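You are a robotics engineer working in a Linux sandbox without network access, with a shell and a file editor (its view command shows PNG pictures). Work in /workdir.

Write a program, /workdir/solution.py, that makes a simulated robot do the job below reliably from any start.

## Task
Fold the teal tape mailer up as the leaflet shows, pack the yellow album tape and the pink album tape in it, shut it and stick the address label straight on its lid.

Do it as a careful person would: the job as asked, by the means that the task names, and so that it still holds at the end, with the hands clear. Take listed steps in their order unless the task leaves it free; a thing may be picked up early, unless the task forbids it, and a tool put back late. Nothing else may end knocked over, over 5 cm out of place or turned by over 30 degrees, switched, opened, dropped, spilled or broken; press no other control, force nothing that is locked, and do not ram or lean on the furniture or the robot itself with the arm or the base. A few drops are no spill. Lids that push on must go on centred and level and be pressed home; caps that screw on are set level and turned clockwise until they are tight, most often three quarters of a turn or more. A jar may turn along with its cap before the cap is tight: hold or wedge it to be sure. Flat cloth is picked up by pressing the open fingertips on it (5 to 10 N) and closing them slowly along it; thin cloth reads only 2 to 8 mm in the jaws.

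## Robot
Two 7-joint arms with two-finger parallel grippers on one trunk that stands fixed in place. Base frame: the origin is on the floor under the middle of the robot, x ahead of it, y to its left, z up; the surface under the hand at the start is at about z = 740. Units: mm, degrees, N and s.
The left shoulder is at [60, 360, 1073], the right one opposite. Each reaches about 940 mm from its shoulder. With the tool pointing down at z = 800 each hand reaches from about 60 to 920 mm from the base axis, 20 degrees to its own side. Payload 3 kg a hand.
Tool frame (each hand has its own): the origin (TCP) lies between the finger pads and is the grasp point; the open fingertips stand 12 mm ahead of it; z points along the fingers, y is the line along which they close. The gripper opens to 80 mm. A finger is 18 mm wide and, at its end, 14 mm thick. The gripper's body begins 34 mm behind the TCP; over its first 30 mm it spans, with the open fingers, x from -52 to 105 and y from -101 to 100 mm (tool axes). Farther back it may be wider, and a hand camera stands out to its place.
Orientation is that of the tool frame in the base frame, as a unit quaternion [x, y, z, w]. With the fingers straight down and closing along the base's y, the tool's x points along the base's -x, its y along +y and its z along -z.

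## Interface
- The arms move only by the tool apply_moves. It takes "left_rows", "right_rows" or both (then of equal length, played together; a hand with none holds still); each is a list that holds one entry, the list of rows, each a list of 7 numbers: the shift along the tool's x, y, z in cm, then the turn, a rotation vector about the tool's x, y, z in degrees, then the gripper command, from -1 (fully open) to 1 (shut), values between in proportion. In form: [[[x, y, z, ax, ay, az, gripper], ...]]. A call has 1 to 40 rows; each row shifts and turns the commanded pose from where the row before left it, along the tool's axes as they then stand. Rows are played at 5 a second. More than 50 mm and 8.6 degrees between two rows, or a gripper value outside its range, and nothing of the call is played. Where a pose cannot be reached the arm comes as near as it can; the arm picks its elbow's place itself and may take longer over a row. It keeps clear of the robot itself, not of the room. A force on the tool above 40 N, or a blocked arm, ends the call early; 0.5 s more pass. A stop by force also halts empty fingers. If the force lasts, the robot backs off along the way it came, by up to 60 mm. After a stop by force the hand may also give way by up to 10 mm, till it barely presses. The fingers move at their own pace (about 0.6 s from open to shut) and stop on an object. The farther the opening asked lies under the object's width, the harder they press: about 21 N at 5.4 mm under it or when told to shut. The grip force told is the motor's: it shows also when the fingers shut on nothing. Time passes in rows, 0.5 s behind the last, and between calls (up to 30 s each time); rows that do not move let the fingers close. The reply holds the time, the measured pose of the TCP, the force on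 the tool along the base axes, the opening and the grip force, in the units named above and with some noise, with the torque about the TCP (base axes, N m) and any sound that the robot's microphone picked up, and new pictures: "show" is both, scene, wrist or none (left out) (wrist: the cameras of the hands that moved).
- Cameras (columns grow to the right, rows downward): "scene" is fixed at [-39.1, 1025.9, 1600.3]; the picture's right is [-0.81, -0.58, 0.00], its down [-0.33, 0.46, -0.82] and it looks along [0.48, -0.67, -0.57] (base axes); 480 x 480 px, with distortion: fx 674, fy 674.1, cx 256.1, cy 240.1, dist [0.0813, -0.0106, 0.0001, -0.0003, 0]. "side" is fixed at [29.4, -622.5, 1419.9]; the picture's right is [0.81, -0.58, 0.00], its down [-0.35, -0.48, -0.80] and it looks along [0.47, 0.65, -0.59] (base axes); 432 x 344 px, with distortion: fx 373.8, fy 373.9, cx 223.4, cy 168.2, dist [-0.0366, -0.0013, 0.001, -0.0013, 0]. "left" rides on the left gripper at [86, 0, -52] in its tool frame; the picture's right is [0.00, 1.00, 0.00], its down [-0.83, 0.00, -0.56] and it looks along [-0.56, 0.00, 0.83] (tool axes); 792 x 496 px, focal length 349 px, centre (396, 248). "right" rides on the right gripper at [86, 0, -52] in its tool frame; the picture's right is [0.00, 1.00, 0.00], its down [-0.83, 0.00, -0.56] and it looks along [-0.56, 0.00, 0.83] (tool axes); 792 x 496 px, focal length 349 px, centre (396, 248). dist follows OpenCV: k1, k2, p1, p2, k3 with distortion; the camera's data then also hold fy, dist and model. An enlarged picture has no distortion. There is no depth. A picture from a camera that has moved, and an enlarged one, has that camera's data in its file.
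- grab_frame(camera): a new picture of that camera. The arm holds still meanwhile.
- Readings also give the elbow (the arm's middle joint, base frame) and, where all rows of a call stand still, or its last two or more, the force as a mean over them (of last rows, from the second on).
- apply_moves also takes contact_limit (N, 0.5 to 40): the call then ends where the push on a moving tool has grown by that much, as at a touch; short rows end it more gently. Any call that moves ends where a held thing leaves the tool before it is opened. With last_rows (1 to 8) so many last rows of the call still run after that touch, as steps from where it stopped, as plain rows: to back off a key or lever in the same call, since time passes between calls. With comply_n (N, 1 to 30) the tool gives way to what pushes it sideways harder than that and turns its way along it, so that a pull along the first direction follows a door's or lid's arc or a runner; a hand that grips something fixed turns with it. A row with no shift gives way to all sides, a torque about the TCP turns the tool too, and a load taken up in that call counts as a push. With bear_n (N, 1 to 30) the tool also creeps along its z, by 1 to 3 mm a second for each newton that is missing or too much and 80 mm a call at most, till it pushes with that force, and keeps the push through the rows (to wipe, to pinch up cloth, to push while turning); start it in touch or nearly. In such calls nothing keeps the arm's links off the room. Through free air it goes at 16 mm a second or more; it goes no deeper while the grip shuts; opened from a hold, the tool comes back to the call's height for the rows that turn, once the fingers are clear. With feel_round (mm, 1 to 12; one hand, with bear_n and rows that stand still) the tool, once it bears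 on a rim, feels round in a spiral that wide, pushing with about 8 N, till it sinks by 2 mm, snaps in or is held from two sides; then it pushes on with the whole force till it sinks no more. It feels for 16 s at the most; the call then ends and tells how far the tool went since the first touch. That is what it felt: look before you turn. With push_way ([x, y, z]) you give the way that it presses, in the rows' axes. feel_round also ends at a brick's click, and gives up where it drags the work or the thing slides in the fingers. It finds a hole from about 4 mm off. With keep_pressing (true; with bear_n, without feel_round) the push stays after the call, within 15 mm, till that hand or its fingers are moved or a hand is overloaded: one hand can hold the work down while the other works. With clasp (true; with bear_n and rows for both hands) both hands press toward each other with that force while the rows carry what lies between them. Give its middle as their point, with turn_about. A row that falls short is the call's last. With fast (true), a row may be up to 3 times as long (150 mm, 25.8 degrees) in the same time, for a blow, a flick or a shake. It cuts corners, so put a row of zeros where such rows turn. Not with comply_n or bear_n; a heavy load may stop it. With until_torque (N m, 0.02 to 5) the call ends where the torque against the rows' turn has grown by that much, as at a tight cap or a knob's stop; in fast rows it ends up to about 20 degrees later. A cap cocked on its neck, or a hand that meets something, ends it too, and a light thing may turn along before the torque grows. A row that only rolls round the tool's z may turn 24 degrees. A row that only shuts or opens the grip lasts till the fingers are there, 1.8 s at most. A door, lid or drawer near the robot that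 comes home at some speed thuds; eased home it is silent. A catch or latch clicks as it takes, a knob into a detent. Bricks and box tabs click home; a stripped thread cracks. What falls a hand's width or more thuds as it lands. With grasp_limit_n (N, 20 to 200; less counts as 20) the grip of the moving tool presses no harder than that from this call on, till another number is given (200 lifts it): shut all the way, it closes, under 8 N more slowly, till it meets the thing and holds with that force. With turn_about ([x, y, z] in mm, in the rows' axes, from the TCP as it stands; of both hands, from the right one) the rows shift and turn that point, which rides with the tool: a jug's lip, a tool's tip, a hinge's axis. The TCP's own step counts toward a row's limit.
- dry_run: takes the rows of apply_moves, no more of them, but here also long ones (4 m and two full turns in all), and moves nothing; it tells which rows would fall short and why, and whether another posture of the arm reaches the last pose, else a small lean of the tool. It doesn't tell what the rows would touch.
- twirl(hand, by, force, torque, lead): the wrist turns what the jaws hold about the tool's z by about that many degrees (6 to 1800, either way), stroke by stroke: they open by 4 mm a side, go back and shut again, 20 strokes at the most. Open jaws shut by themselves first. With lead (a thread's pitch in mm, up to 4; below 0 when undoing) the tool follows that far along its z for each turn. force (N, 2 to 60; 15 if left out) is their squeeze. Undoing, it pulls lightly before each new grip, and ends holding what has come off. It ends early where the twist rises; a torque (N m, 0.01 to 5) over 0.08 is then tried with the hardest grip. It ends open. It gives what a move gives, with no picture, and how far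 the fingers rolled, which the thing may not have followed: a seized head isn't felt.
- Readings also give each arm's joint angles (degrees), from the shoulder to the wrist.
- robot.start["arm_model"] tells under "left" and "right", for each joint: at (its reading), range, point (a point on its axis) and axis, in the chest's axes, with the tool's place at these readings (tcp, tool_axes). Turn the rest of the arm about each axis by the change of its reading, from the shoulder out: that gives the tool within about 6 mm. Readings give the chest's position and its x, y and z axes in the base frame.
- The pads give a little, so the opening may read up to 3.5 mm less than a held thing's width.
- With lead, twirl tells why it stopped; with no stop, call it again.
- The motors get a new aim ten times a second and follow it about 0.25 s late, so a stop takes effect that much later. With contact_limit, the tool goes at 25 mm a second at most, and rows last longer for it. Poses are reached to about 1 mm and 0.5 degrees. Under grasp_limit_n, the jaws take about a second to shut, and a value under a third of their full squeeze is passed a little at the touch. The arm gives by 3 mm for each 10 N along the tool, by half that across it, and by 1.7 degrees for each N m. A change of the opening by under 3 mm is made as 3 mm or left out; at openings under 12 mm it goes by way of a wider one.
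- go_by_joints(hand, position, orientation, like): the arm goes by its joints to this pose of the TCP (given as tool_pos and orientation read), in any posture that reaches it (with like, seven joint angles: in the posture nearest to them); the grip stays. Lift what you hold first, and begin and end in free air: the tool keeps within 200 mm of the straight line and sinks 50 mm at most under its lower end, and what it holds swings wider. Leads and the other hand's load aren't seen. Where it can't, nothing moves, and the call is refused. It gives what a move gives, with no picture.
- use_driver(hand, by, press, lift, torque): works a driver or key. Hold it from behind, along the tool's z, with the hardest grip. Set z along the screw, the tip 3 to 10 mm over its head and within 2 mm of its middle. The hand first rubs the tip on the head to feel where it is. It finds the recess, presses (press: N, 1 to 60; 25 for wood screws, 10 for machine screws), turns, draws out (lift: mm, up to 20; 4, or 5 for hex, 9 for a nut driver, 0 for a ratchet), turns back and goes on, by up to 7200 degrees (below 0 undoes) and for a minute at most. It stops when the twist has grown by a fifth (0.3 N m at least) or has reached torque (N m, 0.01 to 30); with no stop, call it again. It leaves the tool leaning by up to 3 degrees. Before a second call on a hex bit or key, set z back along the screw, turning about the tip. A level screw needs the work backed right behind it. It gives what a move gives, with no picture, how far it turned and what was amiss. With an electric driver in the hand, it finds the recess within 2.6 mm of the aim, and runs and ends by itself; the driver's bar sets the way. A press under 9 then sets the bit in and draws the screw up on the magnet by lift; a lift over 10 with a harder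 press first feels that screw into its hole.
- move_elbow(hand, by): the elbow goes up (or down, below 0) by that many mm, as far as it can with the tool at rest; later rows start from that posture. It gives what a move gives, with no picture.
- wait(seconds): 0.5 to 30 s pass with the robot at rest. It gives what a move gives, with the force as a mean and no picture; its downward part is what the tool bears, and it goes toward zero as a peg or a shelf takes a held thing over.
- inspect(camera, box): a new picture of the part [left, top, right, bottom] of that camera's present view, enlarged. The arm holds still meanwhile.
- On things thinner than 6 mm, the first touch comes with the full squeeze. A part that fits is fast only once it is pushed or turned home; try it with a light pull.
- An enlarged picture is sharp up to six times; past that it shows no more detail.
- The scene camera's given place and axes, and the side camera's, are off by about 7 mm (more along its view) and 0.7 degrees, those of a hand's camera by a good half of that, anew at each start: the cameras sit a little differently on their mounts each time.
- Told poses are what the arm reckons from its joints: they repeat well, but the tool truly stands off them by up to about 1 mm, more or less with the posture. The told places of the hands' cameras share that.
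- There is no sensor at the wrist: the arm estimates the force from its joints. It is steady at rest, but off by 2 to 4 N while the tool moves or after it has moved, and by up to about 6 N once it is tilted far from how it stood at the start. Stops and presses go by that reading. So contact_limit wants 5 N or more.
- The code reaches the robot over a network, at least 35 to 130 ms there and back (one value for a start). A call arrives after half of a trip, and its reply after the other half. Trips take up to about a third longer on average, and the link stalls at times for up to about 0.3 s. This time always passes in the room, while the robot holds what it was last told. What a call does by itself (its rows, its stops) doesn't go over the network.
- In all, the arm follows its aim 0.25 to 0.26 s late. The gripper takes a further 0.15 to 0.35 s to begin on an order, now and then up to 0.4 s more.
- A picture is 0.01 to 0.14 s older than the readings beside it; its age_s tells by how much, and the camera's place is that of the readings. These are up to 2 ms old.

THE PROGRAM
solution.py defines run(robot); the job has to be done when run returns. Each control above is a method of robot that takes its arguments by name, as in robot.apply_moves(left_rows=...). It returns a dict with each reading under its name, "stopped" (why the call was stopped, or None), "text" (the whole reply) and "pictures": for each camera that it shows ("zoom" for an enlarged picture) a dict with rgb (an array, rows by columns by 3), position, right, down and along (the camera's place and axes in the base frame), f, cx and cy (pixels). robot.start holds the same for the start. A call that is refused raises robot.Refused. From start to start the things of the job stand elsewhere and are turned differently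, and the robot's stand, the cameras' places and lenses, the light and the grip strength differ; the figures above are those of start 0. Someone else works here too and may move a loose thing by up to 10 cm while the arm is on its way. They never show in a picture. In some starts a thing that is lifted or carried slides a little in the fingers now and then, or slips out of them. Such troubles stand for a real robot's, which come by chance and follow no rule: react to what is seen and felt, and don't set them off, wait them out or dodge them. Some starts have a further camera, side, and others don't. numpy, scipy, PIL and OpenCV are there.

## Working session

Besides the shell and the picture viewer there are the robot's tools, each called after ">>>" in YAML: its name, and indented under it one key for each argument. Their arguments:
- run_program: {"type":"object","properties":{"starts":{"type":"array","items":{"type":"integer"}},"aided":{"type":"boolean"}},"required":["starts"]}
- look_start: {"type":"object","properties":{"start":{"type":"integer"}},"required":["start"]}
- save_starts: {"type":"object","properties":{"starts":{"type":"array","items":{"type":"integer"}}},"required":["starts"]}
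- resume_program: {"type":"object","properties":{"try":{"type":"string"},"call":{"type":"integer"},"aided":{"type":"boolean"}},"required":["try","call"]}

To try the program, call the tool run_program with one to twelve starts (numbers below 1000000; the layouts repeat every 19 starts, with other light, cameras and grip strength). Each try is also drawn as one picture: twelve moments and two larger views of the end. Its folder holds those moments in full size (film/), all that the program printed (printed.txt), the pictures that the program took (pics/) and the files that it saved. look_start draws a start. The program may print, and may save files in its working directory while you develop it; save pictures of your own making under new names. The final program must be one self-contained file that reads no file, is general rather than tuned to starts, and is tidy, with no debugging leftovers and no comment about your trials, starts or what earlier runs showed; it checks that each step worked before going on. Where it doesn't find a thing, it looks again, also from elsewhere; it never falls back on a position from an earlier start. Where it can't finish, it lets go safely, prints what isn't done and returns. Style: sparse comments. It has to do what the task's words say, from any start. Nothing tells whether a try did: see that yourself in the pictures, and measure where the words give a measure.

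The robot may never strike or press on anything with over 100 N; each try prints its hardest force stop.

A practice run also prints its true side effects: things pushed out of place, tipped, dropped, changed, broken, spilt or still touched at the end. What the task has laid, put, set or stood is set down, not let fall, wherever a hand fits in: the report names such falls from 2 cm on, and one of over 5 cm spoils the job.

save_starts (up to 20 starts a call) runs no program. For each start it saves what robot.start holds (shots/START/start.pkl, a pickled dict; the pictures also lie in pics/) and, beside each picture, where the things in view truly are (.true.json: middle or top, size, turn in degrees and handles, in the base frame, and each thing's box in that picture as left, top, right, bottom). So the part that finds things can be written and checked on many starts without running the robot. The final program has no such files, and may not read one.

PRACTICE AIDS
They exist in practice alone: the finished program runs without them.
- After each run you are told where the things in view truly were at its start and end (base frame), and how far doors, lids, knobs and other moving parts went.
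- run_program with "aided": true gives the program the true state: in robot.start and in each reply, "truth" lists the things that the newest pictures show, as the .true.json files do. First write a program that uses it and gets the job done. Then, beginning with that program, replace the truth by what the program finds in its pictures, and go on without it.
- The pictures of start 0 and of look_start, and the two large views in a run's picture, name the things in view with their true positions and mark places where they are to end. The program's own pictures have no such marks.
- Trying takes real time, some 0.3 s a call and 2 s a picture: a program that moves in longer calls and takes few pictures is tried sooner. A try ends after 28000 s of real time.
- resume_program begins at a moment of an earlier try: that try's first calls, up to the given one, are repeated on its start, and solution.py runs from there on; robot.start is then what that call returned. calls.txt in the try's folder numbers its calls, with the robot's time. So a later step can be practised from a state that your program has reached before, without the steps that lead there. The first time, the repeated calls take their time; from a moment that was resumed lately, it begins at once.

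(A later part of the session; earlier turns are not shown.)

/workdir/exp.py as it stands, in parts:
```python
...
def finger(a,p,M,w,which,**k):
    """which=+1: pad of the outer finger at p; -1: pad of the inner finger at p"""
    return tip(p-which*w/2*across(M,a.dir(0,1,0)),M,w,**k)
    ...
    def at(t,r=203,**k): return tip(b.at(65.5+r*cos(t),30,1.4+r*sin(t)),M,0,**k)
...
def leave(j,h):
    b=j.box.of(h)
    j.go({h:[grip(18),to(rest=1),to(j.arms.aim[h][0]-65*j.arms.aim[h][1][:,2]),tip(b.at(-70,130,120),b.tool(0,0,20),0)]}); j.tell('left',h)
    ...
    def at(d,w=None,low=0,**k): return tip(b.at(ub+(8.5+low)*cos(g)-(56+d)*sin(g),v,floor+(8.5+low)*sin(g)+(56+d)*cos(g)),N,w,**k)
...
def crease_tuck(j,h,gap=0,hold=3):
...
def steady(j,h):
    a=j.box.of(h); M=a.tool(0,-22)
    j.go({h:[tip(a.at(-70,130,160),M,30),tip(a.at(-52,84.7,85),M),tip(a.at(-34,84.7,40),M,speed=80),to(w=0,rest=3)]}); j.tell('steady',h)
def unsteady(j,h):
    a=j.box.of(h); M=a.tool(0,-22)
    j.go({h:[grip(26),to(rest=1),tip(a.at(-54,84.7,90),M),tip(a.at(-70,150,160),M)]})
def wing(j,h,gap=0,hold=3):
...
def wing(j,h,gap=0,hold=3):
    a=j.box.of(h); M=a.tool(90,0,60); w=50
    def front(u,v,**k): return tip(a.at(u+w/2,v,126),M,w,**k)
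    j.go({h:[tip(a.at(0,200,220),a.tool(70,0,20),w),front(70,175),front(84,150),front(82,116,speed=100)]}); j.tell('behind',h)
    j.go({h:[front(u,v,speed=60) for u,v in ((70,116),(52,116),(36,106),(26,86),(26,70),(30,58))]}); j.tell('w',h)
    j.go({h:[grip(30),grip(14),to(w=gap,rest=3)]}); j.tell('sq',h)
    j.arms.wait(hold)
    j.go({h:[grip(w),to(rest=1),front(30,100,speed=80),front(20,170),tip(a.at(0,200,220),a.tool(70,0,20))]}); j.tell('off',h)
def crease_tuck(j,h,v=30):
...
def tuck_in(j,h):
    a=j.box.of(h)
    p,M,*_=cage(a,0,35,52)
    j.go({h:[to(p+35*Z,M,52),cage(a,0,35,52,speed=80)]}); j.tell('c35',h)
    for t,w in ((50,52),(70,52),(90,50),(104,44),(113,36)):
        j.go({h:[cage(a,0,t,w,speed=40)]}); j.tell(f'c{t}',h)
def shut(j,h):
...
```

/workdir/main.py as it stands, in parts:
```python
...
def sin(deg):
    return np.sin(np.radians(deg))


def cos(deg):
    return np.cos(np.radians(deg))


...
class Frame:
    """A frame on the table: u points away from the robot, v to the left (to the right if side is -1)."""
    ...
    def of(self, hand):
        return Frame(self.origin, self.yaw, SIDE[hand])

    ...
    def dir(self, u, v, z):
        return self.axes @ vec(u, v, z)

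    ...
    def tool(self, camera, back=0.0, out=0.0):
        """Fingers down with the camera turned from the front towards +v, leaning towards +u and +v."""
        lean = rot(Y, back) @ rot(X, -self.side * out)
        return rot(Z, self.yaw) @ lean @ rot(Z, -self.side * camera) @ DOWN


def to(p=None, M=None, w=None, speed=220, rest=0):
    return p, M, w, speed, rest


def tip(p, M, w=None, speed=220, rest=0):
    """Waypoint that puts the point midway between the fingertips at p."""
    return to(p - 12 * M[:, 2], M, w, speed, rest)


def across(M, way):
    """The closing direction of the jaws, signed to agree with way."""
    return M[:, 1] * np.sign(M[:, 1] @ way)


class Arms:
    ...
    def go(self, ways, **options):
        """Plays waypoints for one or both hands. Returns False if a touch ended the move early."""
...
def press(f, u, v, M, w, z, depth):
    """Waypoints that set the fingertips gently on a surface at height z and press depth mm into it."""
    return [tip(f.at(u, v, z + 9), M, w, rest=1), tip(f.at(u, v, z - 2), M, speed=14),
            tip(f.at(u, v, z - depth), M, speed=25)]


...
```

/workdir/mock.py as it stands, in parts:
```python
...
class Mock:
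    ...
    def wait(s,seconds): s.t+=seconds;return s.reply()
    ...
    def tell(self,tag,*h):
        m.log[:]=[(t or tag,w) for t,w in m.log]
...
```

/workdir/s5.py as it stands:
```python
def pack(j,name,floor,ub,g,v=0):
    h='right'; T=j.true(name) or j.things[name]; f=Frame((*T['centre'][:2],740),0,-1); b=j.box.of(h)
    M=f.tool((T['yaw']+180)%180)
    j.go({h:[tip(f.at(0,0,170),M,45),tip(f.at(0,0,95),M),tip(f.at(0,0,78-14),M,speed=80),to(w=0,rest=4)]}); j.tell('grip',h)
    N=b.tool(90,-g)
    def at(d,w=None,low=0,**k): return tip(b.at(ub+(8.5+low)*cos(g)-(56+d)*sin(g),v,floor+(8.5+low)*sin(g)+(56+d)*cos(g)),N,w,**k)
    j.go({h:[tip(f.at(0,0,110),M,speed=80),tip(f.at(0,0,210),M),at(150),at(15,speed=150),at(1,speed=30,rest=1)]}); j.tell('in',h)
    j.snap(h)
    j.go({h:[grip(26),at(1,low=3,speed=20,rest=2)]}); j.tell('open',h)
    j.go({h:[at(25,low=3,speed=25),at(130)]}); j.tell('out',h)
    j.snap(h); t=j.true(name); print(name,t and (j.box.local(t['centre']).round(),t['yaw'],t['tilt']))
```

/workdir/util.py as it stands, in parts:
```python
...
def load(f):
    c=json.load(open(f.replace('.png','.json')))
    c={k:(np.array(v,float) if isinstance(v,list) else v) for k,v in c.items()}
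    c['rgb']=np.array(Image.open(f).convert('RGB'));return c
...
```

>>> resume_program:
  try: "056_start0"
  call: 172
  aided: true

```text
start 0: the program ran to its end; ended at 338 s after 6 calls; force stops 1, the hardest at 40 N; side effects: tape mailer left side is still touched; tape mailer left inner is still touched; picture: runs/061_start0/film.png
truly, at the start (base frame, mm): teal tape mailer middle [568.0, 45.0, 741.0], turned -91.0 degrees; yellow album tape middle [468.0, -349.0, 783.0], turned -136.0 degrees; teal tape mailer inside top [572.0, 45.0, 743.0], turned -91.0 degrees; pink album tape middle [516.0, -400.0, 783.0], turned -136.0 degrees; address label middle [470.0, 382.0, 815.0], turned -85.0 degrees; teal tape mailer left wall top middle [572.0, 198.0, 741.0], turned to 0.0 degrees (shut 90.0, open 0.0); teal tape mailer left outer wall middle [571.0, 164.0, 741.0], turned to -0.0 degrees (shut 90.0, open 0.0); teal tape mailer left inner wall middle [573.0, 231.0, 741.0], turned to 0.0 degrees (shut 90.0, open 0.0); teal tape mailer left back ear middle [657.0, 153.0, 741.0], turned to 0.0 degrees (shut 90.0, open 0.0); teal tape mailer left front ear middle [485.0, 156.0, 741.0], turned to -0.0 degrees (shut 90.0, open 0.0); tape holder middle [492.0, -375.0, 751.0], turned -136.0 degrees; teal tape mailer left lid wing middle [744.0, 140.0, 741.0], turned to 0.0 degrees (shut 90.0, open 0.0); mailer leaflet middle [766.0, 390.0, 873.0], turned -88.0 degrees; teal tape mailer back wall middle [656.0, 43.0, 741.0], turned to -0.0 degrees (shut 90.0, open 0.0); label feeder middle [508.0, 385.0, 777.0], turned -85.0 degrees; teal tape mailer front wall middle [482.0, 47.0, 741.0], turned to 0.0 degrees (shut 90.0, open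 0.0)
truly, at the end (base frame, mm): teal tape mailer middle [469.0, 27.0, 742.0], turned -90.0 degrees; yellow album tape middle [466.0, 27.0, 752.0], turned -90.0 degrees; teal tape mailer inside top [473.0, 27.0, 743.0], turned -90.0 degrees; pink album tape middle [486.0, 27.0, 769.0], turned -91.0 degrees; address label middle [470.0, 382.0, 815.0], turned -85.0 degrees; teal tape mailer left wall top middle [468.0, 112.0, 803.0], turned to 89.2 degrees (shut 90.0, open 0.0); teal tape mailer left inner wall middle [468.0, 109.0, 773.0], turned to 91.3 degrees (shut 90.0, open 0.0); teal tape mailer left outer wall middle [468.0, 116.0, 773.0], turned to 89.7 degrees (shut 90.0, open 0.0); teal tape mailer front wall middle [412.0, 27.0, 772.0], turned to 89.5 degrees (shut 90.0, open 0.0); teal tape mailer right wall top middle [469.0, -58.0, 803.0], turned to 89.3 degrees (shut 90.0, open 0.0); teal tape mailer right lid wing middle [505.0, -46.0, 859.0], turned to 100.8 degrees (shut 90.0, open 0.0); teal tape mailer right front ear middle [437.0, -58.0, 771.0], turned to 89.5 degrees (shut 90.0, open 0.0); teal tape mailer right outer wall middle [469.0, -61.0, 772.0], turned to 89.5 degrees (shut 90.0, open 0.0); teal tape mailer right inner wall middle [469.0, -54.0, 773.0], turned to 90.1 degrees (shut 90.0, open 0.0); teal tape mailer left lid wing middle [529.0, 127.0, 858.0], turned to -6.1 degrees (shut 90.0, open 0.0); teal tape mailer back wall middle [525.0, 27.0, 772.0], turned to 89.6 degrees (shut 90.0, open 0.0)
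truly, parts that move: teal tape mailer left wall top turns from 90 (shut) to 0 (open) degrees: 0 at the start, 0 to 89.2 on the way, 89.2 at the end; teal tape mailer left outer wall turns from 90 (shut) to 0 (open) degrees: -0 at the start, -0 to 90.1 on the way, 89.7 at the end; teal tape mailer left inner wall turns from 90 (shut) to 0 (open) degrees: 0 at the start, 0 to 91.5 on the way, 91.3 at the end; teal tape mailer left back ear turns from 90 (shut) to 0 (open) degrees: 0 at the start, 0 to 0 on the way, 0 at the end; teal tape mailer left front ear turns from 90 (shut) to 0 (open) degrees: -0 at the start, -0 to -0 on the way, -0 at the end; teal tape mailer left lid wing turns from 90 (shut) to 0 (open) degrees: 0 at the start, -6.1 to 0 on the way, -6.1 at the end; teal tape mailer back wall turns from 90 (shut) to 0 (open) degrees: -0 at the start, -0 to 89.6 on the way, 89.6 at the end; teal tape mailer front wall turns from 90 (shut) to 0 (open) degrees: 0 at the start, 0 to 89.5 on the way, 89.5 at the end
behind #173 t320 R(106.8,-113.8,125.7) F(2,1,-1) w49.7 box(-1,-1,2) y0 t0 llw=-6
w #174 t323 R(55.2,-57.0,126.1) F(-0,-0,-1) w49.8 box(0,0,2) y1 t0 lid=-3 rlw=128
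sq #175 t326 R(54.6,-57.0,126.4) F(-0,-0,0) w5.5 box(-1,0,2) y0 t0 rlw=172
off #177 t335 R(1.4,-199.6,220.0) F(0,-1,-2) w50.4 box(-1,0,2) y0 t0 llw=-6 rlw=101
FAILED stopped in row 13 (right hand): the force on the tool passed its limit at 40 N (the readings are from after the stop) (hand on the other arm); the commanded pose is now the measured one
fail #178 t338 L(-34.0,85.2,37.8) F(-0,-1,2) w9.7 R(-60.5,-104.8,118.0) F(2,0,-0) w30.4 box(-1,0,2) y0 t0 llw=-6 rlw=101
```

```bash
cd /workdir; cat > e1.py <<'EOF'
def experiment(j):
    wing(j,'right'); unsteady(j,'left'); steady(j,'right')
    wing(j,'left',gap=12); j.mark('wings')
    crease_tuck(j,'left'); j.mark('tuck')
    tuck_in(j,'left'); unsteady(j,'right'); j.tell('free','left'); j.mark('cage')
    shut(j,'left'); j.mark('shut')
    j.snap('left')
EOF
cat s1.py s2.py s3.py s4.py s5.py s6.py s7.py e1.py > exp.py; python3 mk.py 56 steady
```

```text
resume 056_start0 172
```

>>> resume_program:
  try: "056_start0"
  call: 172
  aided: true

```text
start 0: the program ran to its end; ended at 397 s after 32 calls; force stops 0; side effects: tape mailer lid is still touched; tape mailer flap is still touched; picture: runs/062_start0/film.png
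truly, at the start (base frame, mm): teal tape mailer middle [568.0, 45.0, 741.0], turned -91.0 degrees; yellow album tape middle [468.0, -349.0, 783.0], turned -136.0 degrees; teal tape mailer inside top [572.0, 45.0, 743.0], turned -91.0 degrees; pink album tape middle [516.0, -400.0, 783.0], turned -136.0 degrees; address label middle [470.0, 382.0, 815.0], turned -85.0 degrees; teal tape mailer left wall top middle [572.0, 198.0, 741.0], turned to 0.0 degrees (shut 90.0, open 0.0); teal tape mailer left outer wall middle [571.0, 164.0, 741.0], turned to -0.0 degrees (shut 90.0, open 0.0); teal tape mailer left inner wall middle [573.0, 231.0, 741.0], turned to 0.0 degrees (shut 90.0, open 0.0); teal tape mailer left back ear middle [657.0, 153.0, 741.0], turned to 0.0 degrees (shut 90.0, open 0.0); teal tape mailer left front ear middle [485.0, 156.0, 741.0], turned to -0.0 degrees (shut 90.0, open 0.0); tape holder middle [492.0, -375.0, 751.0], turned -136.0 degrees; teal tape mailer left lid wing middle [744.0, 140.0, 741.0], turned to 0.0 degrees (shut 90.0, open 0.0); mailer leaflet middle [766.0, 390.0, 873.0], turned -88.0 degrees; teal tape mailer back wall middle [656.0, 43.0, 741.0], turned to -0.0 degrees (shut 90.0, open 0.0); label feeder middle [508.0, 385.0, 777.0], turned -85.0 degrees; teal tape mailer front wall middle [482.0, 47.0, 741.0], turned to 0.0 degrees (shut 90.0, open 0.0)
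truly, at the end (base frame, mm): teal tape mailer middle [475.0, 29.0, 741.0], turned -90.0 degrees; yellow album tape middle [470.0, 31.0, 751.0], turned -91.0 degrees; teal tape mailer inside top [479.0, 29.0, 743.0], turned -90.0 degrees; pink album tape middle [489.0, 29.0, 768.0], turned -91.0 degrees; address label middle [470.0, 382.0, 815.0], turned -85.0 degrees; teal tape mailer tuck flap middle [428.0, 29.0, 827.0], turned to 107.2 degrees (shut 90.0, open 0.0); teal tape mailer lid middle [482.0, 29.0, 828.0], turned to 60.7 degrees (shut 90.0, open 0.0); teal tape mailer left lid wing middle [470.0, 105.0, 809.0], turned to 92.9 degrees (shut 90.0, open 0.0); teal tape mailer front wall middle [418.0, 29.0, 772.0], turned to 89.6 degrees (shut 90.0, open 0.0); teal tape mailer left wall top middle [475.0, 114.0, 803.0], turned to 87.8 degrees (shut 90.0, open 0.0); teal tape mailer left inner wall middle [475.0, 110.0, 773.0], turned to 91.5 degrees (shut 90.0, open 0.0); teal tape mailer left outer wall middle [475.0, 117.0, 772.0], turned to 89.6 degrees (shut 90.0, open 0.0); teal tape mailer right lid wing middle [471.0, -44.0, 809.0], turned to 100.8 degrees (shut 90.0, open 0.0); teal tape mailer back wall middle [531.0, 29.0, 772.0], turned to 91.3 degrees (shut 90.0, open 0.0); teal tape mailer right wall top middle [475.0, -57.0, 803.0], turned to 88.3 degrees (shut 90.0, open 0.0); teal tape mailer right front ear middle [443.0, -56.0, 771.0], turned to 89.5 degrees (shut 90.0, open 0.0)
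truly, parts that move: teal tape mailer left wall top turns from 90 (shut) to 0 (open) degrees: 0 at the start, 0 to 89 on the way, 87.8 at the end; teal tape mailer left outer wall turns from 90 (shut) to 0 (open) degrees: -0 at the start, -0 to 90.1 on the way, 89.6 at the end; teal tape mailer left inner wall turns from 90 (shut) to 0 (open) degrees: 0 at the start, 0 to 91.5 on the way, 91.5 at the end; teal tape mailer left back ear turns from 90 (shut) to 0 (open) degrees: 0 at the start, 0 to 0 on the way, 0 at the end; teal tape mailer left front ear turns from 90 (shut) to 0 (open) degrees: -0 at the start, -0 to -0 on the way, -0 at the end; teal tape mailer left lid wing turns from 90 (shut) to 0 (open) degrees: 0 at the start, -6.1 to 160.1 on the way, 92.9 at the end; teal tape mailer back wall turns from 90 (shut) to 0 (open) degrees: -0 at the start, -0 to 91.3 on the way, 91.3 at the end; teal tape mailer front wall turns from 90 (shut) to 0 (open) degrees: 0 at the start, 0 to 89.6 on the way, 89.6 at the end
off #177 t335 R(1.4,-199.6,220.0) F(0,-1,-2) w50.4 box(-1,0,2) y0 t0 llw=-6 rlw=101
steady #179 t343 R(-33.0,-83.9,40.4) F(1,-2,1) w9.7 box(-1,2,2) y0 t0 llw=-6 lwt=88 rlw=101
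behind #180 t348 L(107.0,115.4,124.8) F(-0,1,2) w49.6 box(-1,2,2) y0 t0 llw=-5 lwt=88 rlw=101
w #181 t350 L(55.2,57.5,125.6) F(-2,0,1) w49.8 box(0,1,2) y-1 t0 lid=-3 llw=130 lwt=88 rlw=101
sq #182 t353 L(54.8,57.9,125.6) F(-1,0,2) w12.0 box(-1,1,2) y-1 t0 llw=160 lwt=88 rlw=101
off #184 t360 L(0.1,199.5,219.6) F(-1,-1,1) w50.0 box(-1,1,2) y0 t0 llw=93 rlw=101
[ck wings #184]
pinch #185 t365 L(56.3,29.6,188.9) F(-2,1,2) w2.9 box(-1,2,2) y0 t0 llw=93 rlw=101
g #186 t368 L(41.4,30.1,184.9) F(2,4,17) w3.2 box(0,2,2) y1 t1 llw=93 rlw=101 tuck=52
rel #188 t372 L(51.3,29.2,185.5) F(-0,1,2) w79.9 box(-2,2,2) y0 t1 lid=2 llw=93 rlw=101 tuck=26
p #189 t376 L(20.0,29.5,129.8) F(0,-0,5) w79.9 box(-2,2,2) y0 t1 llw=93 lwt=88 rlw=101 tuck=88
up #191 t380 L(18.5,29.1,233.0) F(-0,0,0) w79.9 box(-2,2,2) y0 t1 llw=93 rlw=101 tuck=48
[ck tuck #191]
c35 #192 t382 L(62.4,29.8,183.8) F(-1,-1,1) w51.9 box(-2,2,2) y0 t1 llw=93 rlw=101 tuck=48
c50 #193 t383 L(56.4,30.0,179.5) F(1,-1,2) w52.1 box(-1,2,2) y0 t1 lid=2 llw=93 rlw=101 tuck=52
c70 #194 t384 L(51.1,29.7,171.3) F(-0,0,4) w52.4 box(-1,2,2) y0 t1 lid=3 llw=93 rlw=101 tuck=65
c90 #195 t385 L(47.5,29.5,162.0) F(0,-0,5) w50.1 box(-2,2,2) y0 t1 lid=3 llw=93 rlw=101 tuck=86
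c104 #196 t387 L(45.7,29.7,156.0) F(-2,-1,5) w44.8 box(-1,2,2) y0 t1 lid=3 llw=93 rlw=101 tuck=102
c113 #197 t388 L(44.1,29.7,153.2) F(-0,-0,6) w36.5 box(-2,2,2) y0 t1 lid=2 llw=93 lwt=88 rlw=101 tuck=112
free #198 t390 L(44.2,30.0,152.8) F(-1,2,5) w36.5 box(-1,2,1) y0 t0 lid=2 llw=93 lwt=88 rlw=101 tuck=114
[ck cage #198]
l15 #199 t391 L(20.1,29.5,145.7) F(0,-2,4) w36.4 box(-1,2,1) y0 t0 lid=12 llw=93 lwt=88 rlw=101 tuck=114
l30 #200 t393 L(-0.1,29.5,134.1) F(0,-2,5) w36.8 box(-1,1,1) y0 t0 lid=26 llw=93 lwt=88 rlw=101 tuck=115
l45 #201 t394 L(-16.5,30.2,116.3) F(-0,0,4) w32.5 box(1,2,1) y0 t0 lid=44 llw=93 lwt=88 rlw=101 tuck=116
l56 #202 t396 L(-25.6,29.9,101.2) F(0,-1,4) w44.0 box(5,2,2) y0 t0 lid=54 llw=93 lwt=88 rlw=101 tuck=103
l61 #203 t397 L(-28.3,29.8,93.9) F(-0,-2,4) w36.1 box(5,2,1) y0 t0 lid=61 llw=93 lwt=88 rlw=101 tuck=107
FAILED stopped in row 1 (left hand): the held thing left the tool; the commanded pose is now the measured one
fail #204 t397 L(-28.4,29.8,93.8) F(-1,-2,4) w36.1 R(-69.5,-149.7,160.4) F(0,1,1) w25.6 box(5,2,1) y0 t0 lid=61 llw=93 lwt=88 rlw=101 tuck=107
```

```bash
cd /workdir
cat >> s7.py <<'EOF'
def lean_on(j,h):
    a=j.box.of(h); M=a.tool(90,0,43)
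    j.go({h:[tip(a.at(-20,170,170),a.tool(70,0,30),80),tip(a.at(0,110,110),M)]+press(a,0,90,M,80,64.3,6)}); j.tell('lean',h)
def nudge(a,lid,tuck,v=30,r=31,**k):
    M=a.tool(90,22-0.55*lid); t=lid+tuck
    p=a.at(56.5-110*sin(lid)-r*sin(t)+1.4*cos(t),v,62+110*cos(lid)+r*cos(t)+1.4*sin(t))
    return tip(p+40*across(M,a.dir(1,0,0)),M,80,**k)
def shut(j,h):
    a=j.box.of(h); M=a.tool(90)
    p,N,*_=nudge(a,0,35)
    j.go({h:[to(p+35*Z,N,80),nudge(a,0,35,speed=80)]}); j.tell('c35',h)
    for l,t in ((0,50),(0,70),(0,90),(5,100),(15,105),(30,108),(45,111),(54,112),(61,112),(68,111)):
        j.go({h:[nudge(a,l,t,speed=40)]}); j.tell(f'c{l},{t}',h)
    j.mark('in')
    p,N=j.arms.aim[h]
    j.go({h:[to(p+a.dir(-12,0,3),speed=40),to(p+a.dir(-15,0,60))]}); j.tell('out',h)
    def knee(t,d,du=3,**k): return tip(a.at(56.5-110*sin(t)+du,15,62+110*cos(t)+1.4-d),M,0,**k)
    j.go({h:[knee(66,-40),knee(66,-8)]})
    for t,d,du in ((66,0,3),(75,0,3),(82,0,3),(88,0,3),(90,1,3),(90,5,3)):
        j.go({h:[knee(t,d,du,speed=25)]}); j.tell(f'k{t},{d}',h)
    j.arms.wait(8)
    j.go({h:[knee(90,-60,3,speed=40)]}); j.tell('up',h)
    j.arms.wait(5); j.tell('later')
    j.arms.wait(15); j.tell('later')
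EOF
cat > e1.py <<'EOF'
def experiment(j):
    unsteady(j,'right'); lean_on(j,'right'); j.mark('lean')
    shut(j,'left'); j.mark('shut')
    j.snap('left')
EOF
cat s1.py s2.py s3.py s4.py s5.py s6.py s7.py e1.py > exp.py; python3 mk.py 62 tuck
```

```text
resume 062_start0 191
```

>>> resume_program:
  try: "062_start0"
  call: 191
  aided: true

```text
start 0: the program ran to its end; ended at 405 s after 18 calls; force stops 1, the hardest at 40 N; side effects: tape mailer flap is still touched; tape mailer right side is still touched; picture: runs/063_start0/film.png
truly, at the start (base frame, mm): teal tape mailer middle [568.0, 45.0, 741.0], turned -91.0 degrees; yellow album tape middle [468.0, -349.0, 783.0], turned -136.0 degrees; teal tape mailer inside top [572.0, 45.0, 743.0], turned -91.0 degrees; pink album tape middle [516.0, -400.0, 783.0], turned -136.0 degrees; address label middle [470.0, 382.0, 815.0], turned -85.0 degrees; teal tape mailer left wall top middle [572.0, 198.0, 741.0], turned to 0.0 degrees (shut 90.0, open 0.0); teal tape mailer left outer wall middle [571.0, 164.0, 741.0], turned to -0.0 degrees (shut 90.0, open 0.0); teal tape mailer left inner wall middle [573.0, 231.0, 741.0], turned to 0.0 degrees (shut 90.0, open 0.0); teal tape mailer left back ear middle [657.0, 153.0, 741.0], turned to 0.0 degrees (shut 90.0, open 0.0); teal tape mailer left front ear middle [485.0, 156.0, 741.0], turned to -0.0 degrees (shut 90.0, open 0.0); tape holder middle [492.0, -375.0, 751.0], turned -136.0 degrees; teal tape mailer left lid wing middle [744.0, 140.0, 741.0], turned to 0.0 degrees (shut 90.0, open 0.0); mailer leaflet middle [766.0, 390.0, 873.0], turned -88.0 degrees; teal tape mailer back wall middle [656.0, 43.0, 741.0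], turned to -0.0 degrees (shut 90.0, open 0.0); label feeder middle [508.0, 385.0, 777.0], turned -85.0 degrees; teal tape mailer front wall middle [482.0, 47.0, 741.0], turned to 0.0 degrees (shut 90.0, open 0.0)
truly, at the end (base frame, mm): teal tape mailer middle [499.0, 28.0, 741.0], turned -90.0 degrees; yellow album tape middle [491.0, 27.0, 751.0], turned -91.0 degrees; teal tape mailer inside top [503.0, 28.0, 743.0], turned -90.0 degrees; pink album tape middle [509.0, 25.0, 768.0], turned -92.0 degrees; address label middle [470.0, 382.0, 815.0], turned -85.0 degrees; teal tape mailer tuck flap middle [432.0, 28.0, 826.0], turned to -61.6 degrees (shut 90.0, open 0.0); teal tape mailer right wall top middle [499.0, -56.0, 803.0], turned to 87.7 degrees (shut 90.0, open 0.0); teal tape mailer right front ear middle [468.0, -57.0, 770.0], turned to 89.7 degrees (shut 90.0, open 0.0); teal tape mailer right outer wall middle [499.0, -60.0, 772.0], turned to 90.1 degrees (shut 90.0, open 0.0); teal tape mailer right lid wing middle [498.0, -45.0, 780.0], turned to 100.6 degrees (shut 90.0, open 0.0); teal tape mailer right inner wall middle [499.0, -53.0, 773.0], turned to 91.6 degrees (shut 90.0, open 0.0); teal tape mailer right back ear middle [530.0, -57.0, 770.0], turned to 89.7 degrees (shut 90.0, open 0.0); teal tape mailer front wall middle [443.0, 28.0, 772.0], turned to 90.6 degrees (shut 90.0, open 0.0); teal tape mailer lid middle [499.0, 28.0, 802.0], turned to 88.8 degrees (shut 90.0, open 0.0); teal tape mailer left wall top middle [499.0, 113.0, 803.0], turned to 87.7 degrees (shut 90.0, open 0.0); teal tape mailer left lid wing middle [498.0, 104.0, 780.0], turned to 92.7 degrees (shut 90.0, open 0.0)
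truly, parts that move: teal tape mailer left wall top turns from 90 (shut) to 0 (open) degrees: 0 at the start, 0 to 89 on the way, 87.7 at the end; teal tape mailer left outer wall turns from 90 (shut) to 0 (open) degrees: -0 at the start, -0 to 90.1 on the way, 89.5 at the end; teal tape mailer left inner wall turns from 90 (shut) to 0 (open) degrees: 0 at the start, 0 to 91.5 on the way, 91.5 at the end; teal tape mailer left back ear turns from 90 (shut) to 0 (open) degrees: 0 at the start, 0 to 0 on the way, 0 at the end; teal tape mailer left front ear turns from 90 (shut) to 0 (open) degrees: -0 at the start, -0 to -0 on the way, -0 at the end; teal tape mailer left lid wing turns from 90 (shut) to 0 (open) degrees: 0 at the start, -6.1 to 160.1 on the way, 92.7 at the end; teal tape mailer back wall turns from 90 (shut) to 0 (open) degrees: -0 at the start, -0 to 91.3 on the way, 91.3 at the end; teal tape mailer front wall turns from 90 (shut) to 0 (open) degrees: 0 at the start, 0 to 90.6 on the way, 90.6 at the end
lean #193 t387 R(0.3,-89.3,61.5) F(0,-1,7) w79.9 box(-1,2,1) y0 t0 llw=93 rlw=101 tuck=48
[ck lean #193]
c35 #194 t388 L(77.4,29.7,182.0) F(-0,0,0) w79.9 box(-1,2,1) y0 t0 llw=93 rlw=101 tuck=48
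c0,50 #195 t389 L(70.8,29.9,177.8) F(0,-1,1) w79.9 box(-1,2,1) y0 t0 lid=2 llw=93 rlw=101 tuck=52
c0,70 #196 t390 L(64.8,29.8,168.8) F(-0,-1,3) w79.9 box(-1,2,1) y0 t0 lid=2 llw=93 rlw=101 tuck=65
c0,90 #197 t391 L(62.7,29.8,158.8) F(-0,2,5) w79.9 box(-1,2,1) y0 t0 lid=2 llw=93 rlw=101 tuck=87
c5,100 #198 t392 L(54.2,29.8,152.9) F(-3,-0,5) w79.9 box(-1,2,1) y0 t0 lid=7 llw=93 rlw=101 tuck=98
c15,105 #199 t393 L(39.5,30.1,145.3) F(0,-0,5) w79.9 box(-1,2,1) y0 t0 lid=15 llw=93 lwt=88 rlw=101 tuck=107
c30,108 #200 t395 L(19.6,29.5,131.9) F(-2,-1,4) w79.9 box(-1,2,1) y0 t0 lid=27 llw=93 lwt=88 rlw=101 tuck=111
c45,111 #201 t396 L(5.1,30.1,114.0) F(-0,0,4) w79.9 box(-1,2,1) y0 t0 lid=31 llw=93 lwt=88 rlw=101 tuck=115
c54,112 #202 t397 L(-2.0,30.2,103.8) F(-5,2,9) w79.9 box(3,2,1) y-1 t0 lid=38 llw=93 lwt=88 rlw=101 tuck=103
c61,112 #203 t398 L(-6.7,30.8,93.7) F(-4,3,7) w79.9 box(8,2,2) y-2 t0 lid=47 llw=93 lwt=88 rlw=101 tuck=94
c68,111 #204 t399 L(-9.7,30.6,84.9) F(-4,3,9) w79.9 box(10,2,1) y-3 t0 lid=53 llw=93 lwt=88 rlw=101 tuck=91
[ck in #204]
out #205 t400 L(-23.7,29.9,141.9) F(-1,-2,1) w79.9 box(-1,6,1) y3 t0 lid=26 llw=93 lwt=88 rlw=101 tuck=62
k66,0 #207 t403 L(-40.4,14.8,108.2) F(0,-1,5) w7.0 box(32,1,1) y0 t0 lid=85 llw=93 lwt=88 rlw=101 rwt=88 tuck=-64
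k75,0 #208 t404 L(-45.6,15.1,99.2) F(-2,5,25) w7.6 box(29,2,1) y0 t0 lid=89 llw=93 lwt=88 rlw=101 rwt=88 tuck=-65
FAILED stopped in row 3 (left hand): the force on the tool passed its limit at 40 N (the readings are from after the stop); the commanded pose is now the measured one
fail #209 t405 L(-48.0,14.8,97.5) F(1,-0,4) w8.8 R(0.5,-90.0,60.3) F(-0,0,2) w79.7 box(29,1,1) y0 t0 lid=89 llw=93 lwt=88 rlw=101 rwt=88 tuck=-62
```

```bash
cd /workdir
cat >> s7.py <<'EOF'
def lean_on(j,h):
    a=j.box.of(h); M=a.tool(90,0,43)
    j.go({h:[tip(a.at(-20,170,170),a.tool(70,0,30),80),tip(a.at(0,110,110),M)]+press(a,0,90,M,80,64.3,10)}); j.tell('lean',h)
def cage(a,lid,tuck,w,v=28,r=31,lean=30,**k):
    M=a.tool(102.7-np.degrees(np.arccos(w/82)),lean-lid); t=lid+tuck
    p=a.at(56.5-110*sin(lid)-r*sin(t)+1.4*cos(t),v,62+110*cos(lid)+r*cos(t)+1.4*sin(t))
    return tip(p+w/2*a.dir(cos(lean-lid),0,-sin(lean-lid)),M,80,**k)
def shut(j,h):
    a=j.box.of(h); M=a.tool(90)
    p,N,*_=cage(a,0,35,52)
    j.go({h:[to(p+35*Z,N,80),cage(a,0,35,52,speed=80)]}); j.tell('c35',h)
    for t,w in ((50,52),(70,52),(90,50),(104,44),(112,36)):
        j.go({h:[cage(a,0,t,w,speed=40)]}); j.tell(f'c{t}',h)
    for l in (15,30,45,56,62,68):
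        j.go({h:[cage(a,l-5,112,36,speed=60),cage(a,l,112,36,speed=60)]}); j.tell(f'l{l}',h)
    j.mark('in')
    p,N=j.arms.aim[h]
    j.go({h:[to(p-25*N[:,2],speed=40),to(p-60*N[:,2])]}); j.tell('out',h)
    def knee(t,d,du=3,**k): return tip(a.at(56.5-110*sin(t)+du,15,62+110*cos(t)+1.4-d),M,0,**k)
    j.go({h:[knee(66,-60),to(rest=3),knee(66,-14)]})
    for t,d,du in ((66,0,3),(75,0,3),(82,0,3),(88,0,3),(90,1,3),(90,5,3)):
        j.go({h:[knee(t,d,du,speed=25)]}); j.tell(f'k{t},{d}',h)
    j.arms.wait(8)
    j.go({h:[knee(90,-60,3,speed=40)]}); j.tell('up',h)
    j.arms.wait(5); j.tell('later')
    j.arms.wait(15); j.tell('later')
EOF
cat s1.py s2.py s3.py s4.py s5.py s6.py s7.py e1.py > exp.py; python3 mk.py 62 tuck
```

```text
resume 062_start0 191
```

>>> resume_program:
  try: "062_start0"
  call: 191
  aided: true

```text
start 0: the program ran to its end; ended at 444 s after 27 calls; force stops 0; side effects: tape mailer right side is still touched; tape mailer right roll is still touched; picture: runs/064_start0/film.png
truly, at the start (base frame, mm): teal tape mailer middle [568.0, 45.0, 741.0], turned -91.0 degrees; yellow album tape middle [468.0, -349.0, 783.0], turned -136.0 degrees; teal tape mailer inside top [572.0, 45.0, 743.0], turned -91.0 degrees; pink album tape middle [516.0, -400.0, 783.0], turned -136.0 degrees; address label middle [470.0, 382.0, 815.0], turned -85.0 degrees; teal tape mailer left wall top middle [572.0, 198.0, 741.0], turned to 0.0 degrees (shut 90.0, open 0.0); teal tape mailer left outer wall middle [571.0, 164.0, 741.0], turned to -0.0 degrees (shut 90.0, open 0.0); teal tape mailer left inner wall middle [573.0, 231.0, 741.0], turned to 0.0 degrees (shut 90.0, open 0.0); teal tape mailer left back ear middle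 [657.0, 153.0, 741.0], turned to 0.0 degrees (shut 90.0, open 0.0); teal tape mailer left front ear middle [485.0, 156.0, 741.0], turned to -0.0 degrees (shut 90.0, open 0.0); tape holder middle [492.0, -375.0, 751.0], turned -136.0 degrees; teal tape mailer left lid wing middle [744.0, 140.0, 741.0], turned to 0.0 degrees (shut 90.0, open 0.0); mailer leaflet middle [766.0, 390.0, 873.0], turned -88.0 degrees; teal tape mailer back wall middle [656.0, 43.0, 741.0], turned to -0.0 degrees (shut 90.0, open 0.0); label feeder middle [508.0, 385.0, 777.0], turned -85.0 degrees; teal tape mailer front wall middle [482.0, 47.0, 741.0], turned to 0.0 degrees (shut 90.0, open 0.0)
truly, at the end (base frame, mm): teal tape mailer middle [485.0, 34.0, 741.0], turned -96.0 degrees; teal tape mailer inside top [489.0, 34.0, 743.0], turned -96.0 degrees; pink album tape middle [501.0, 30.0, 768.0], turned -97.0 degrees; address label middle [470.0, 382.0, 815.0], turned -85.0 degrees; teal tape mailer right wall top middle [476.0, -50.0, 803.0], turned to 88.1 degrees (shut 90.0, open 0.0); teal tape mailer right lid wing middle [475.0, -38.0, 799.0], turned to 100.7 degrees (shut 90.0, open 0.0); teal tape mailer right outer wall middle [475.0, -54.0, 772.0], turned to 90.3 degrees (shut 90.0, open 0.0); teal tape mailer tuck flap middle [435.0, 39.0, 810.0], turned to 100.8 degrees (shut 90.0, open 0.0); teal tape mailer lid middle [490.0, 33.0, 820.0], turned to 72.7 degrees (shut 90.0, open 0.0); teal tape mailer front wall middle [428.0, 40.0, 772.0], turned to 89.8 degrees (shut 90.0, open 0.0); teal tape mailer left lid wing middle [490.0, 110.0, 799.0], turned to 92.9 degrees (shut 90.0, open 0.0); teal tape mailer back wall middle [541.0, 28.0, 772.0], turned to 89.1 degrees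 (shut 90.0, open 0.0); teal tape mailer left wall top middle [494.0, 119.0, 803.0], turned to 87.8 degrees (shut 90.0, open 0.0); teal tape mailer left front ear middle [462.0, 122.0, 771.0], turned to 89.5 degrees (shut 90.0, open 0.0); teal tape mailer left inner wall middle [493.0, 115.0, 773.0], turned to 91.5 degrees (shut 90.0, open 0.0); teal tape mailer left outer wall middle [494.0, 122.0, 772.0], turned to 89.5 degrees (shut 90.0, open 0.0)
truly, parts that move: teal tape mailer left wall top turns from 90 (shut) to 0 (open) degrees: 0 at the start, 0 to 87.8 on the way, 87.8 at the end; teal tape mailer left outer wall turns from 90 (shut) to 0 (open) degrees: -0 at the start, -0 to 89.5 on the way, 89.5 at the end; teal tape mailer left inner wall turns from 90 (shut) to 0 (open) degrees: 0 at the start, 0 to 91.5 on the way, 91.5 at the end; teal tape mailer left back ear turns from 90 (shut) to 0 (open) degrees: 0 at the start, 0 to 0 on the way, 0 at the end; teal tape mailer left front ear turns from 90 (shut) to 0 (open) degrees: -0 at the start, -0 to 89.5 on the way, 89.5 at the end; teal tape mailer left lid wing turns from 90 (shut) to 0 (open) degrees: 0 at the start, 0 to 92.9 on the way, 92.9 at the end; teal tape mailer back wall turns from 90 (shut) to 0 (open) degrees: -0 at the start, -0 to 91.3 on the way, 89.1 at the end; teal tape mailer front wall turns from 90 (shut) to 0 (open) degrees: 0 at the start, 0 to 90.5 on the way, 89.8 at the end
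lean #193 t387 R(1.0,-89.2,60.5) F(1,-2,16) w79.9 box(-1,2,1) y0 t0 llw=93 rlw=101 tuck=48
[ck lean #193]
c35 #194 t389 L(62.3,27.3,184.4) F(-0,-1,2) w79.9 box(-1,2,1) y0 t0 llw=93 lwt=88 rlw=101 tuck=48
c50 #195 t390 L(56.4,28.1,179.3) F(0,-0,1) w79.9 box(-1,2,1) y0 t0 lid=2 llw=93 lwt=88 rlw=101 tuck=51
c70 #196 t391 L(51.1,27.9,171.3) F(1,0,2) w79.9 box(-1,2,1) y0 t0 lid=2 llw=93 lwt=88 rlw=101 tuck=63
c90 #197 t392 L(46.8,28.0,161.5) F(-0,2,7) w79.9 box(-1,2,2) y0 t0 lid=3 llw=93 lwt=88 rlw=101 tuck=86
c104 #198 t393 L(45.0,28.4,155.9) F(-1,3,6) w79.9 box(-1,2,2) y0 t0 lid=3 llw=93 lwt=88 rlw=101 tuck=102
c112 #199 t394 L(42.7,27.3,153.0) F(-0,-1,5) w79.9 box(-1,2,1) y0 t0 lid=2 llw=93 lwt=88 rlw=101 tuck=112
l15 #200 t395 L(19.7,27.2,146.6) F(0,-2,3) w79.9 box(-1,2,1) y0 t0 lid=11 llw=93 lwt=88 rlw=101 tuck=113
l30 #201 t396 L(-1.2,27.8,134.0) F(-0,-0,5) w79.9 box(-2,2,1) y0 t0 lid=26 llw=93 lwt=88 rlw=101 tuck=115
l45 #202 t397 L(-17.8,27.3,116.9) F(0,-1,5) w79.9 box(-2,2,1) y0 t0 lid=41 llw=93 lwt=88 rlw=101 tuck=115
l56 #203 t398 L(-26.8,27.5,101.1) F(-2,-2,5) w79.9 box(-2,2,1) y0 t0 lid=53 llw=93 lwt=88 rlw=101 tuck=115
l62 #204 t399 L(-30.5,27.7,92.6) F(-2,-2,4) w79.9 box(-2,2,1) y0 t0 lid=59 llw=93 lwt=88 rlw=101 tuck=115
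l68 #205 t400 L(-32.8,27.9,84.0) F(-3,-2,6) w79.9 box(-2,2,1) y0 t0 lid=66 llw=93 lwt=88 rlw=101 tuck=115
[ck in #205]
out #206 t402 L(-69.4,27.5,130.3) F(0,-0,2) w79.9 box(-5,4,1) y2 t0 lid=35 llw=93 lwt=88 rlw=101 tuck=70
k66,0 #208 t406 L(-42.2,16.8,107.3) F(-4,4,4) w0.0 box(6,6,2) y-3 t0 lid=56 llw=93 lwt=88 rlw=101 tuck=114
k75,0 #209 t408 L(-48.2,16.3,90.7) F(-6,4,5) w0.0 box(9,6,2) y-4 t0 lid=65 llw=93 lwt=88 rlw=101 tuck=108
k82,0 #210 t409 L(-51.0,16.8,77.4) F(-4,5,5) w0.0 box(12,6,2) y-5 t0 lid=72 llw=93 lwt=88 rlw=101 tuck=101
k88,0 #211 t410 L(-51.9,16.0,65.7) F(-4,3,4) w0.0 box(14,7,2) y-6 t0 lid=78 llw=93 lwt=88 rlw=101 tuck=97
k90,1 #212 t411 L(-51.7,16.0,62.4) F(-7,3,8) w0.0 box(15,7,1) y-6 t0 lid=81 llw=93 lwt=88 rlw=101 tuck=96
k90,5 #213 t412 L(-51.1,16.0,61.8) F(-9,5,16) w0.0 box(15,7,1) y-6 t0 lid=82 llw=93 lwt=88 rlw=101 tuck=96
up #215 t422 L(-50.0,15.0,122.1) F(-1,-1,1) w0.0 box(15,7,1) y-6 t0 lid=73 llw=93 lwt=88 rlw=101 tuck=101
later #216 t428 box(15,7,1) y-6 t0 lid=73 llw=93 lwt=88 rlw=101 tuck=101
later #217 t444 box(15,7,1) y-6 t0 lid=73 llw=93 lwt=88 rlw=101 tuck=101
[ck shut #217]
```

```bash
cd /workdir
cat >> s7.py <<'EOF'
def shut(j,h):
    a=j.box.of(h)
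    p,N,*_=cage(a,0,35,52)
    j.go({h:[to(p+35*Z,N,80),cage(a,0,35,52,speed=80)]}); j.tell('c35',h)
    j.go({h:[cage(a,l,t,w,speed=60) for l,t,w in ((0,50,52),(0,70,52),(0,85,46),(8,90,38),(16,92,35),(24,94,35),(32,96,35),(40,99,35),(48,105,35))]}); j.tell('c48',h)
    j.go({h:[cage(a,l,t,w,speed=60) for l,t,w in ((55,109,36),(62,109,36),(68,109,36))]}); j.tell('c68',h)
    def back(lid,lean,w,d=0,r=82,**k):
        M=a.tool(102.7-np.degrees(np.arccos(w/82)),lean)
        return tip(a.at(56.5-r*sin(lid)+1.4*cos(lid),28,62+r*cos(lid)+1.4*sin(lid)-d)-w/2*a.dir(cos(lean),0,-sin(lean)),M,80,**k)
    for l,lean,w,d in ((70,-22,42,0),(74,-10,48,0),(82,0,52,0),(90,4,52,0),(90,4,52,4),(90,4,52,8)):
        j.go({h:[back(l,lean,w,d,speed=40)]}); j.tell(f'b{l},{d}',h)
    j.mark('home')
    j.arms.wait(5); j.tell('held')
    j.go({h:[back(90,4,52,-60,speed=40)]}); j.tell('up',h)
    j.arms.wait(5); j.tell('later')
    j.arms.wait(15); j.tell('later')
EOF
cat > e1.py <<'EOF'
def experiment(j):
    j.box=Frame((467.5,29,740),0)
    shut(j,'left'); j.mark('shut')
    j.snap('left')
EOF
cat s1.py s2.py s3.py s4.py s5.py s6.py s7.py e1.py > exp.py; python3 mk.py 64 lean; python3 -c "
import pickle;print(pickle.load(open('runs/064_start0/ck_lean.pkl','rb'))['st']['box'])"
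```

```text
resume 064_start0 193
('F', array([470.,  27., 740.]), 0, 1)
```

>>> resume_program:
  try: "064_start0"
  call: 193
  aided: true

```text
start 0: the program ran to its end; ended at 430 s after 14 calls; force stops 0; side effects: tape mailer right side is still touched; picture: runs/065_start0/film.png
truly, at the start (base frame, mm): teal tape mailer middle [568.0, 45.0, 741.0], turned -91.0 degrees; yellow album tape middle [468.0, -349.0, 783.0], turned -136.0 degrees; teal tape mailer inside top [572.0, 45.0, 743.0], turned -91.0 degrees; pink album tape middle [516.0, -400.0, 783.0], turned -136.0 degrees; address label middle [470.0, 382.0, 815.0], turned -85.0 degrees; teal tape mailer left wall top middle [572.0, 198.0, 741.0], turned to 0.0 degrees (shut 90.0, open 0.0); teal tape mailer left outer wall middle [571.0, 164.0, 741.0], turned to -0.0 degrees (shut 90.0, open 0.0); teal tape mailer left inner wall middle [573.0, 231.0, 741.0], turned to 0.0 degrees (shut 90.0, open 0.0); teal tape mailer left back ear middle [657.0, 153.0, 741.0], turned to 0.0 degrees (shut 90.0, open 0.0); teal tape mailer left front ear middle [485.0, 156.0, 741.0], turned to -0.0 degrees (shut 90.0, open 0.0); tape holder middle [492.0, -375.0, 751.0], turned -136.0 degrees; teal tape mailer left lid wing middle [744.0, 140.0, 741.0], turned to 0.0 degrees (shut 90.0, open 0.0); mailer leaflet middle [766.0, 390.0, 873.0], turned -88.0 degrees; teal tape mailer back wall middle [656.0, 43.0, 741.0], turned to -0.0 degrees (shut 90.0, open 0.0); label feeder middle [508.0, 385.0, 777.0], turned -85.0 degrees; teal tape mailer front wall middle [482.0, 47.0, 741.0], turned to 0.0 degrees (shut 90.0, open 0.0)
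truly, at the end (base frame, mm): teal tape mailer middle [469.0, 29.0, 741.0], turned -90.0 degrees; address label middle [470.0, 382.0, 815.0], turned -85.0 degrees; teal tape mailer right wall top middle [469.0, -55.0, 803.0], turned to 88.3 degrees (shut 90.0, open 0.0); teal tape mailer right outer wall middle [469.0, -59.0, 772.0], turned to 90.4 degrees (shut 90.0, open 0.0); teal tape mailer right inner wall middle [469.0, -52.0, 773.0], turned to 91.0 degrees (shut 90.0, open 0.0); teal tape mailer right lid wing middle [470.0, -44.0, 778.0], turned to 100.8 degrees (shut 90.0, open 0.0); teal tape mailer lid middle [469.0, 29.0, 800.0], turned to 91.5 degrees (shut 90.0, open 0.0); teal tape mailer left wall top middle [469.0, 114.0, 803.0], turned to 87.8 degrees (shut 90.0, open 0.0); teal tape mailer front wall middle [412.0, 29.0, 772.0], turned to 89.4 degrees (shut 90.0, open 0.0); teal tape mailer tuck flap middle [415.0, 29.0, 771.0], turned to 88.1 degrees (shut 90.0, open 0.0); teal tape mailer back wall middle [525.0, 29.0, 772.0], turned to 90.9 degrees (shut 90.0, open 0.0); teal tape mailer left lid wing middle [470.0, 105.0, 778.0], turned to 92.9 degrees (shut 90.0, open 0.0); teal tape mailer left front ear middle [437.0, 114.0, 771.0], turned to 89.5 degrees (shut 90.0, open 0.0); teal tape mailer left inner wall middle [469.0, 110.0, 773.0], turned to 91.5 degrees (shut 90.0, open 0.0); teal tape mailer left outer wall middle [469.0, 117.0, 772.0], turned to 89.5 degrees (shut 90.0, open 0.0); tape holder middle [492.0, -375.0, 751.0], turned -136.0 degrees
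truly, parts that move: teal tape mailer left wall top turns from 90 (shut) to 0 (open) degrees: 0 at the start, 0 to 87.8 on the way, 87.8 at the end; teal tape mailer left outer wall turns from 90 (shut) to 0 (open) degrees: -0 at the start, -0 to 89.5 on the way, 89.5 at the end; teal tape mailer left inner wall turns from 90 (shut) to 0 (open) degrees: 0 at the start, 0 to 91.5 on the way, 91.5 at the end; teal tape mailer left back ear turns from 90 (shut) to 0 (open) degrees: 0 at the start, 0 to 0 on the way, 0 at the end; teal tape mailer left front ear turns from 90 (shut) to 0 (open) degrees: -0 at the start, -0 to 89.5 on the way, 89.5 at the end; teal tape mailer left lid wing turns from 90 (shut) to 0 (open) degrees: 0 at the start, 0 to 92.9 on the way, 92.9 at the end; teal tape mailer back wall turns from 90 (shut) to 0 (open) degrees: -0 at the start, -0 to 90.9 on the way, 90.9 at the end; teal tape mailer front wall turns from 90 (shut) to 0 (open) degrees: 0 at the start, 0 to 89.5 on the way, 89.4 at the end
c35 #194 t389 L(62.4,27.5,184.2) F(0,-0,1) w79.9 box(2,0,1) y0 t0 llw=93 lwt=88 rlw=101 tuck=48
c48 #195 t393 L(-25.6,27.8,114.5) F(-3,0,4) w79.9 box(2,0,1) y0 t0 lid=49 llw=93 lwt=88 rlw=101 tuck=101
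c68 #196 t394 L(-35.1,28.6,82.9) F(-4,0,5) w79.9 box(2,0,1) y0 t0 lid=68 llw=93 lwt=88 rlw=101 tuck=106
b70,0 #197 t396 L(-39.2,28.2,83.2) F(-2,0,2) w79.9 box(2,0,1) y0 t0 lid=70 llw=93 lwt=88 rlw=101 tuck=103
b74,0 #198 t396 L(-45.2,27.8,81.7) F(1,-0,2) w79.9 box(2,0,1) y0 t0 lid=74 llw=93 lwt=88 rlw=101 tuck=101
b82,0 #199 t397 L(-50.1,27.9,74.2) F(-0,1,3) w79.9 box(2,0,1) y0 t0 lid=82 llw=93 lwt=88 rlw=101 tuck=97
b90,0 #200 t398 L(-51.3,28.0,65.1) F(-1,-1,4) w79.8 box(2,0,1) y0 t0 lid=91 llw=93 lwt=88 rlw=101 tuck=88
b90,4 #201 t399 L(-51.3,28.1,63.7) F(-1,1,9) w79.8 box(2,0,1) y0 t0 lid=92 llw=93 lwt=88 rlw=101 tuck=88
b90,8 #202 t400 L(-51.0,27.8,62.4) F(-5,2,19) w79.4 box(2,0,1) y0 t0 lid=92 llw=93 lwt=88 rlw=101 tuck=88
[ck home #202]
held #203 t406 box(2,0,1) y0 t0 lid=92 llw=93 lwt=88 rlw=101 tuck=88
up #204 t409 L(-50.7,27.0,124.0) F(-0,0,1) w79.9 box(2,0,1) y0 t0 lid=92 llw=93 lwt=88 rlw=101 tuck=88
later #205 t414 box(2,0,1) y0 t0 lid=92 llw=93 lwt=88 rlw=101 tuck=88
later #206 t430 box(2,0,1) y0 t0 lid=92 llw=93 lwt=88 rlw=101 tuck=88
[ck shut #206]
```

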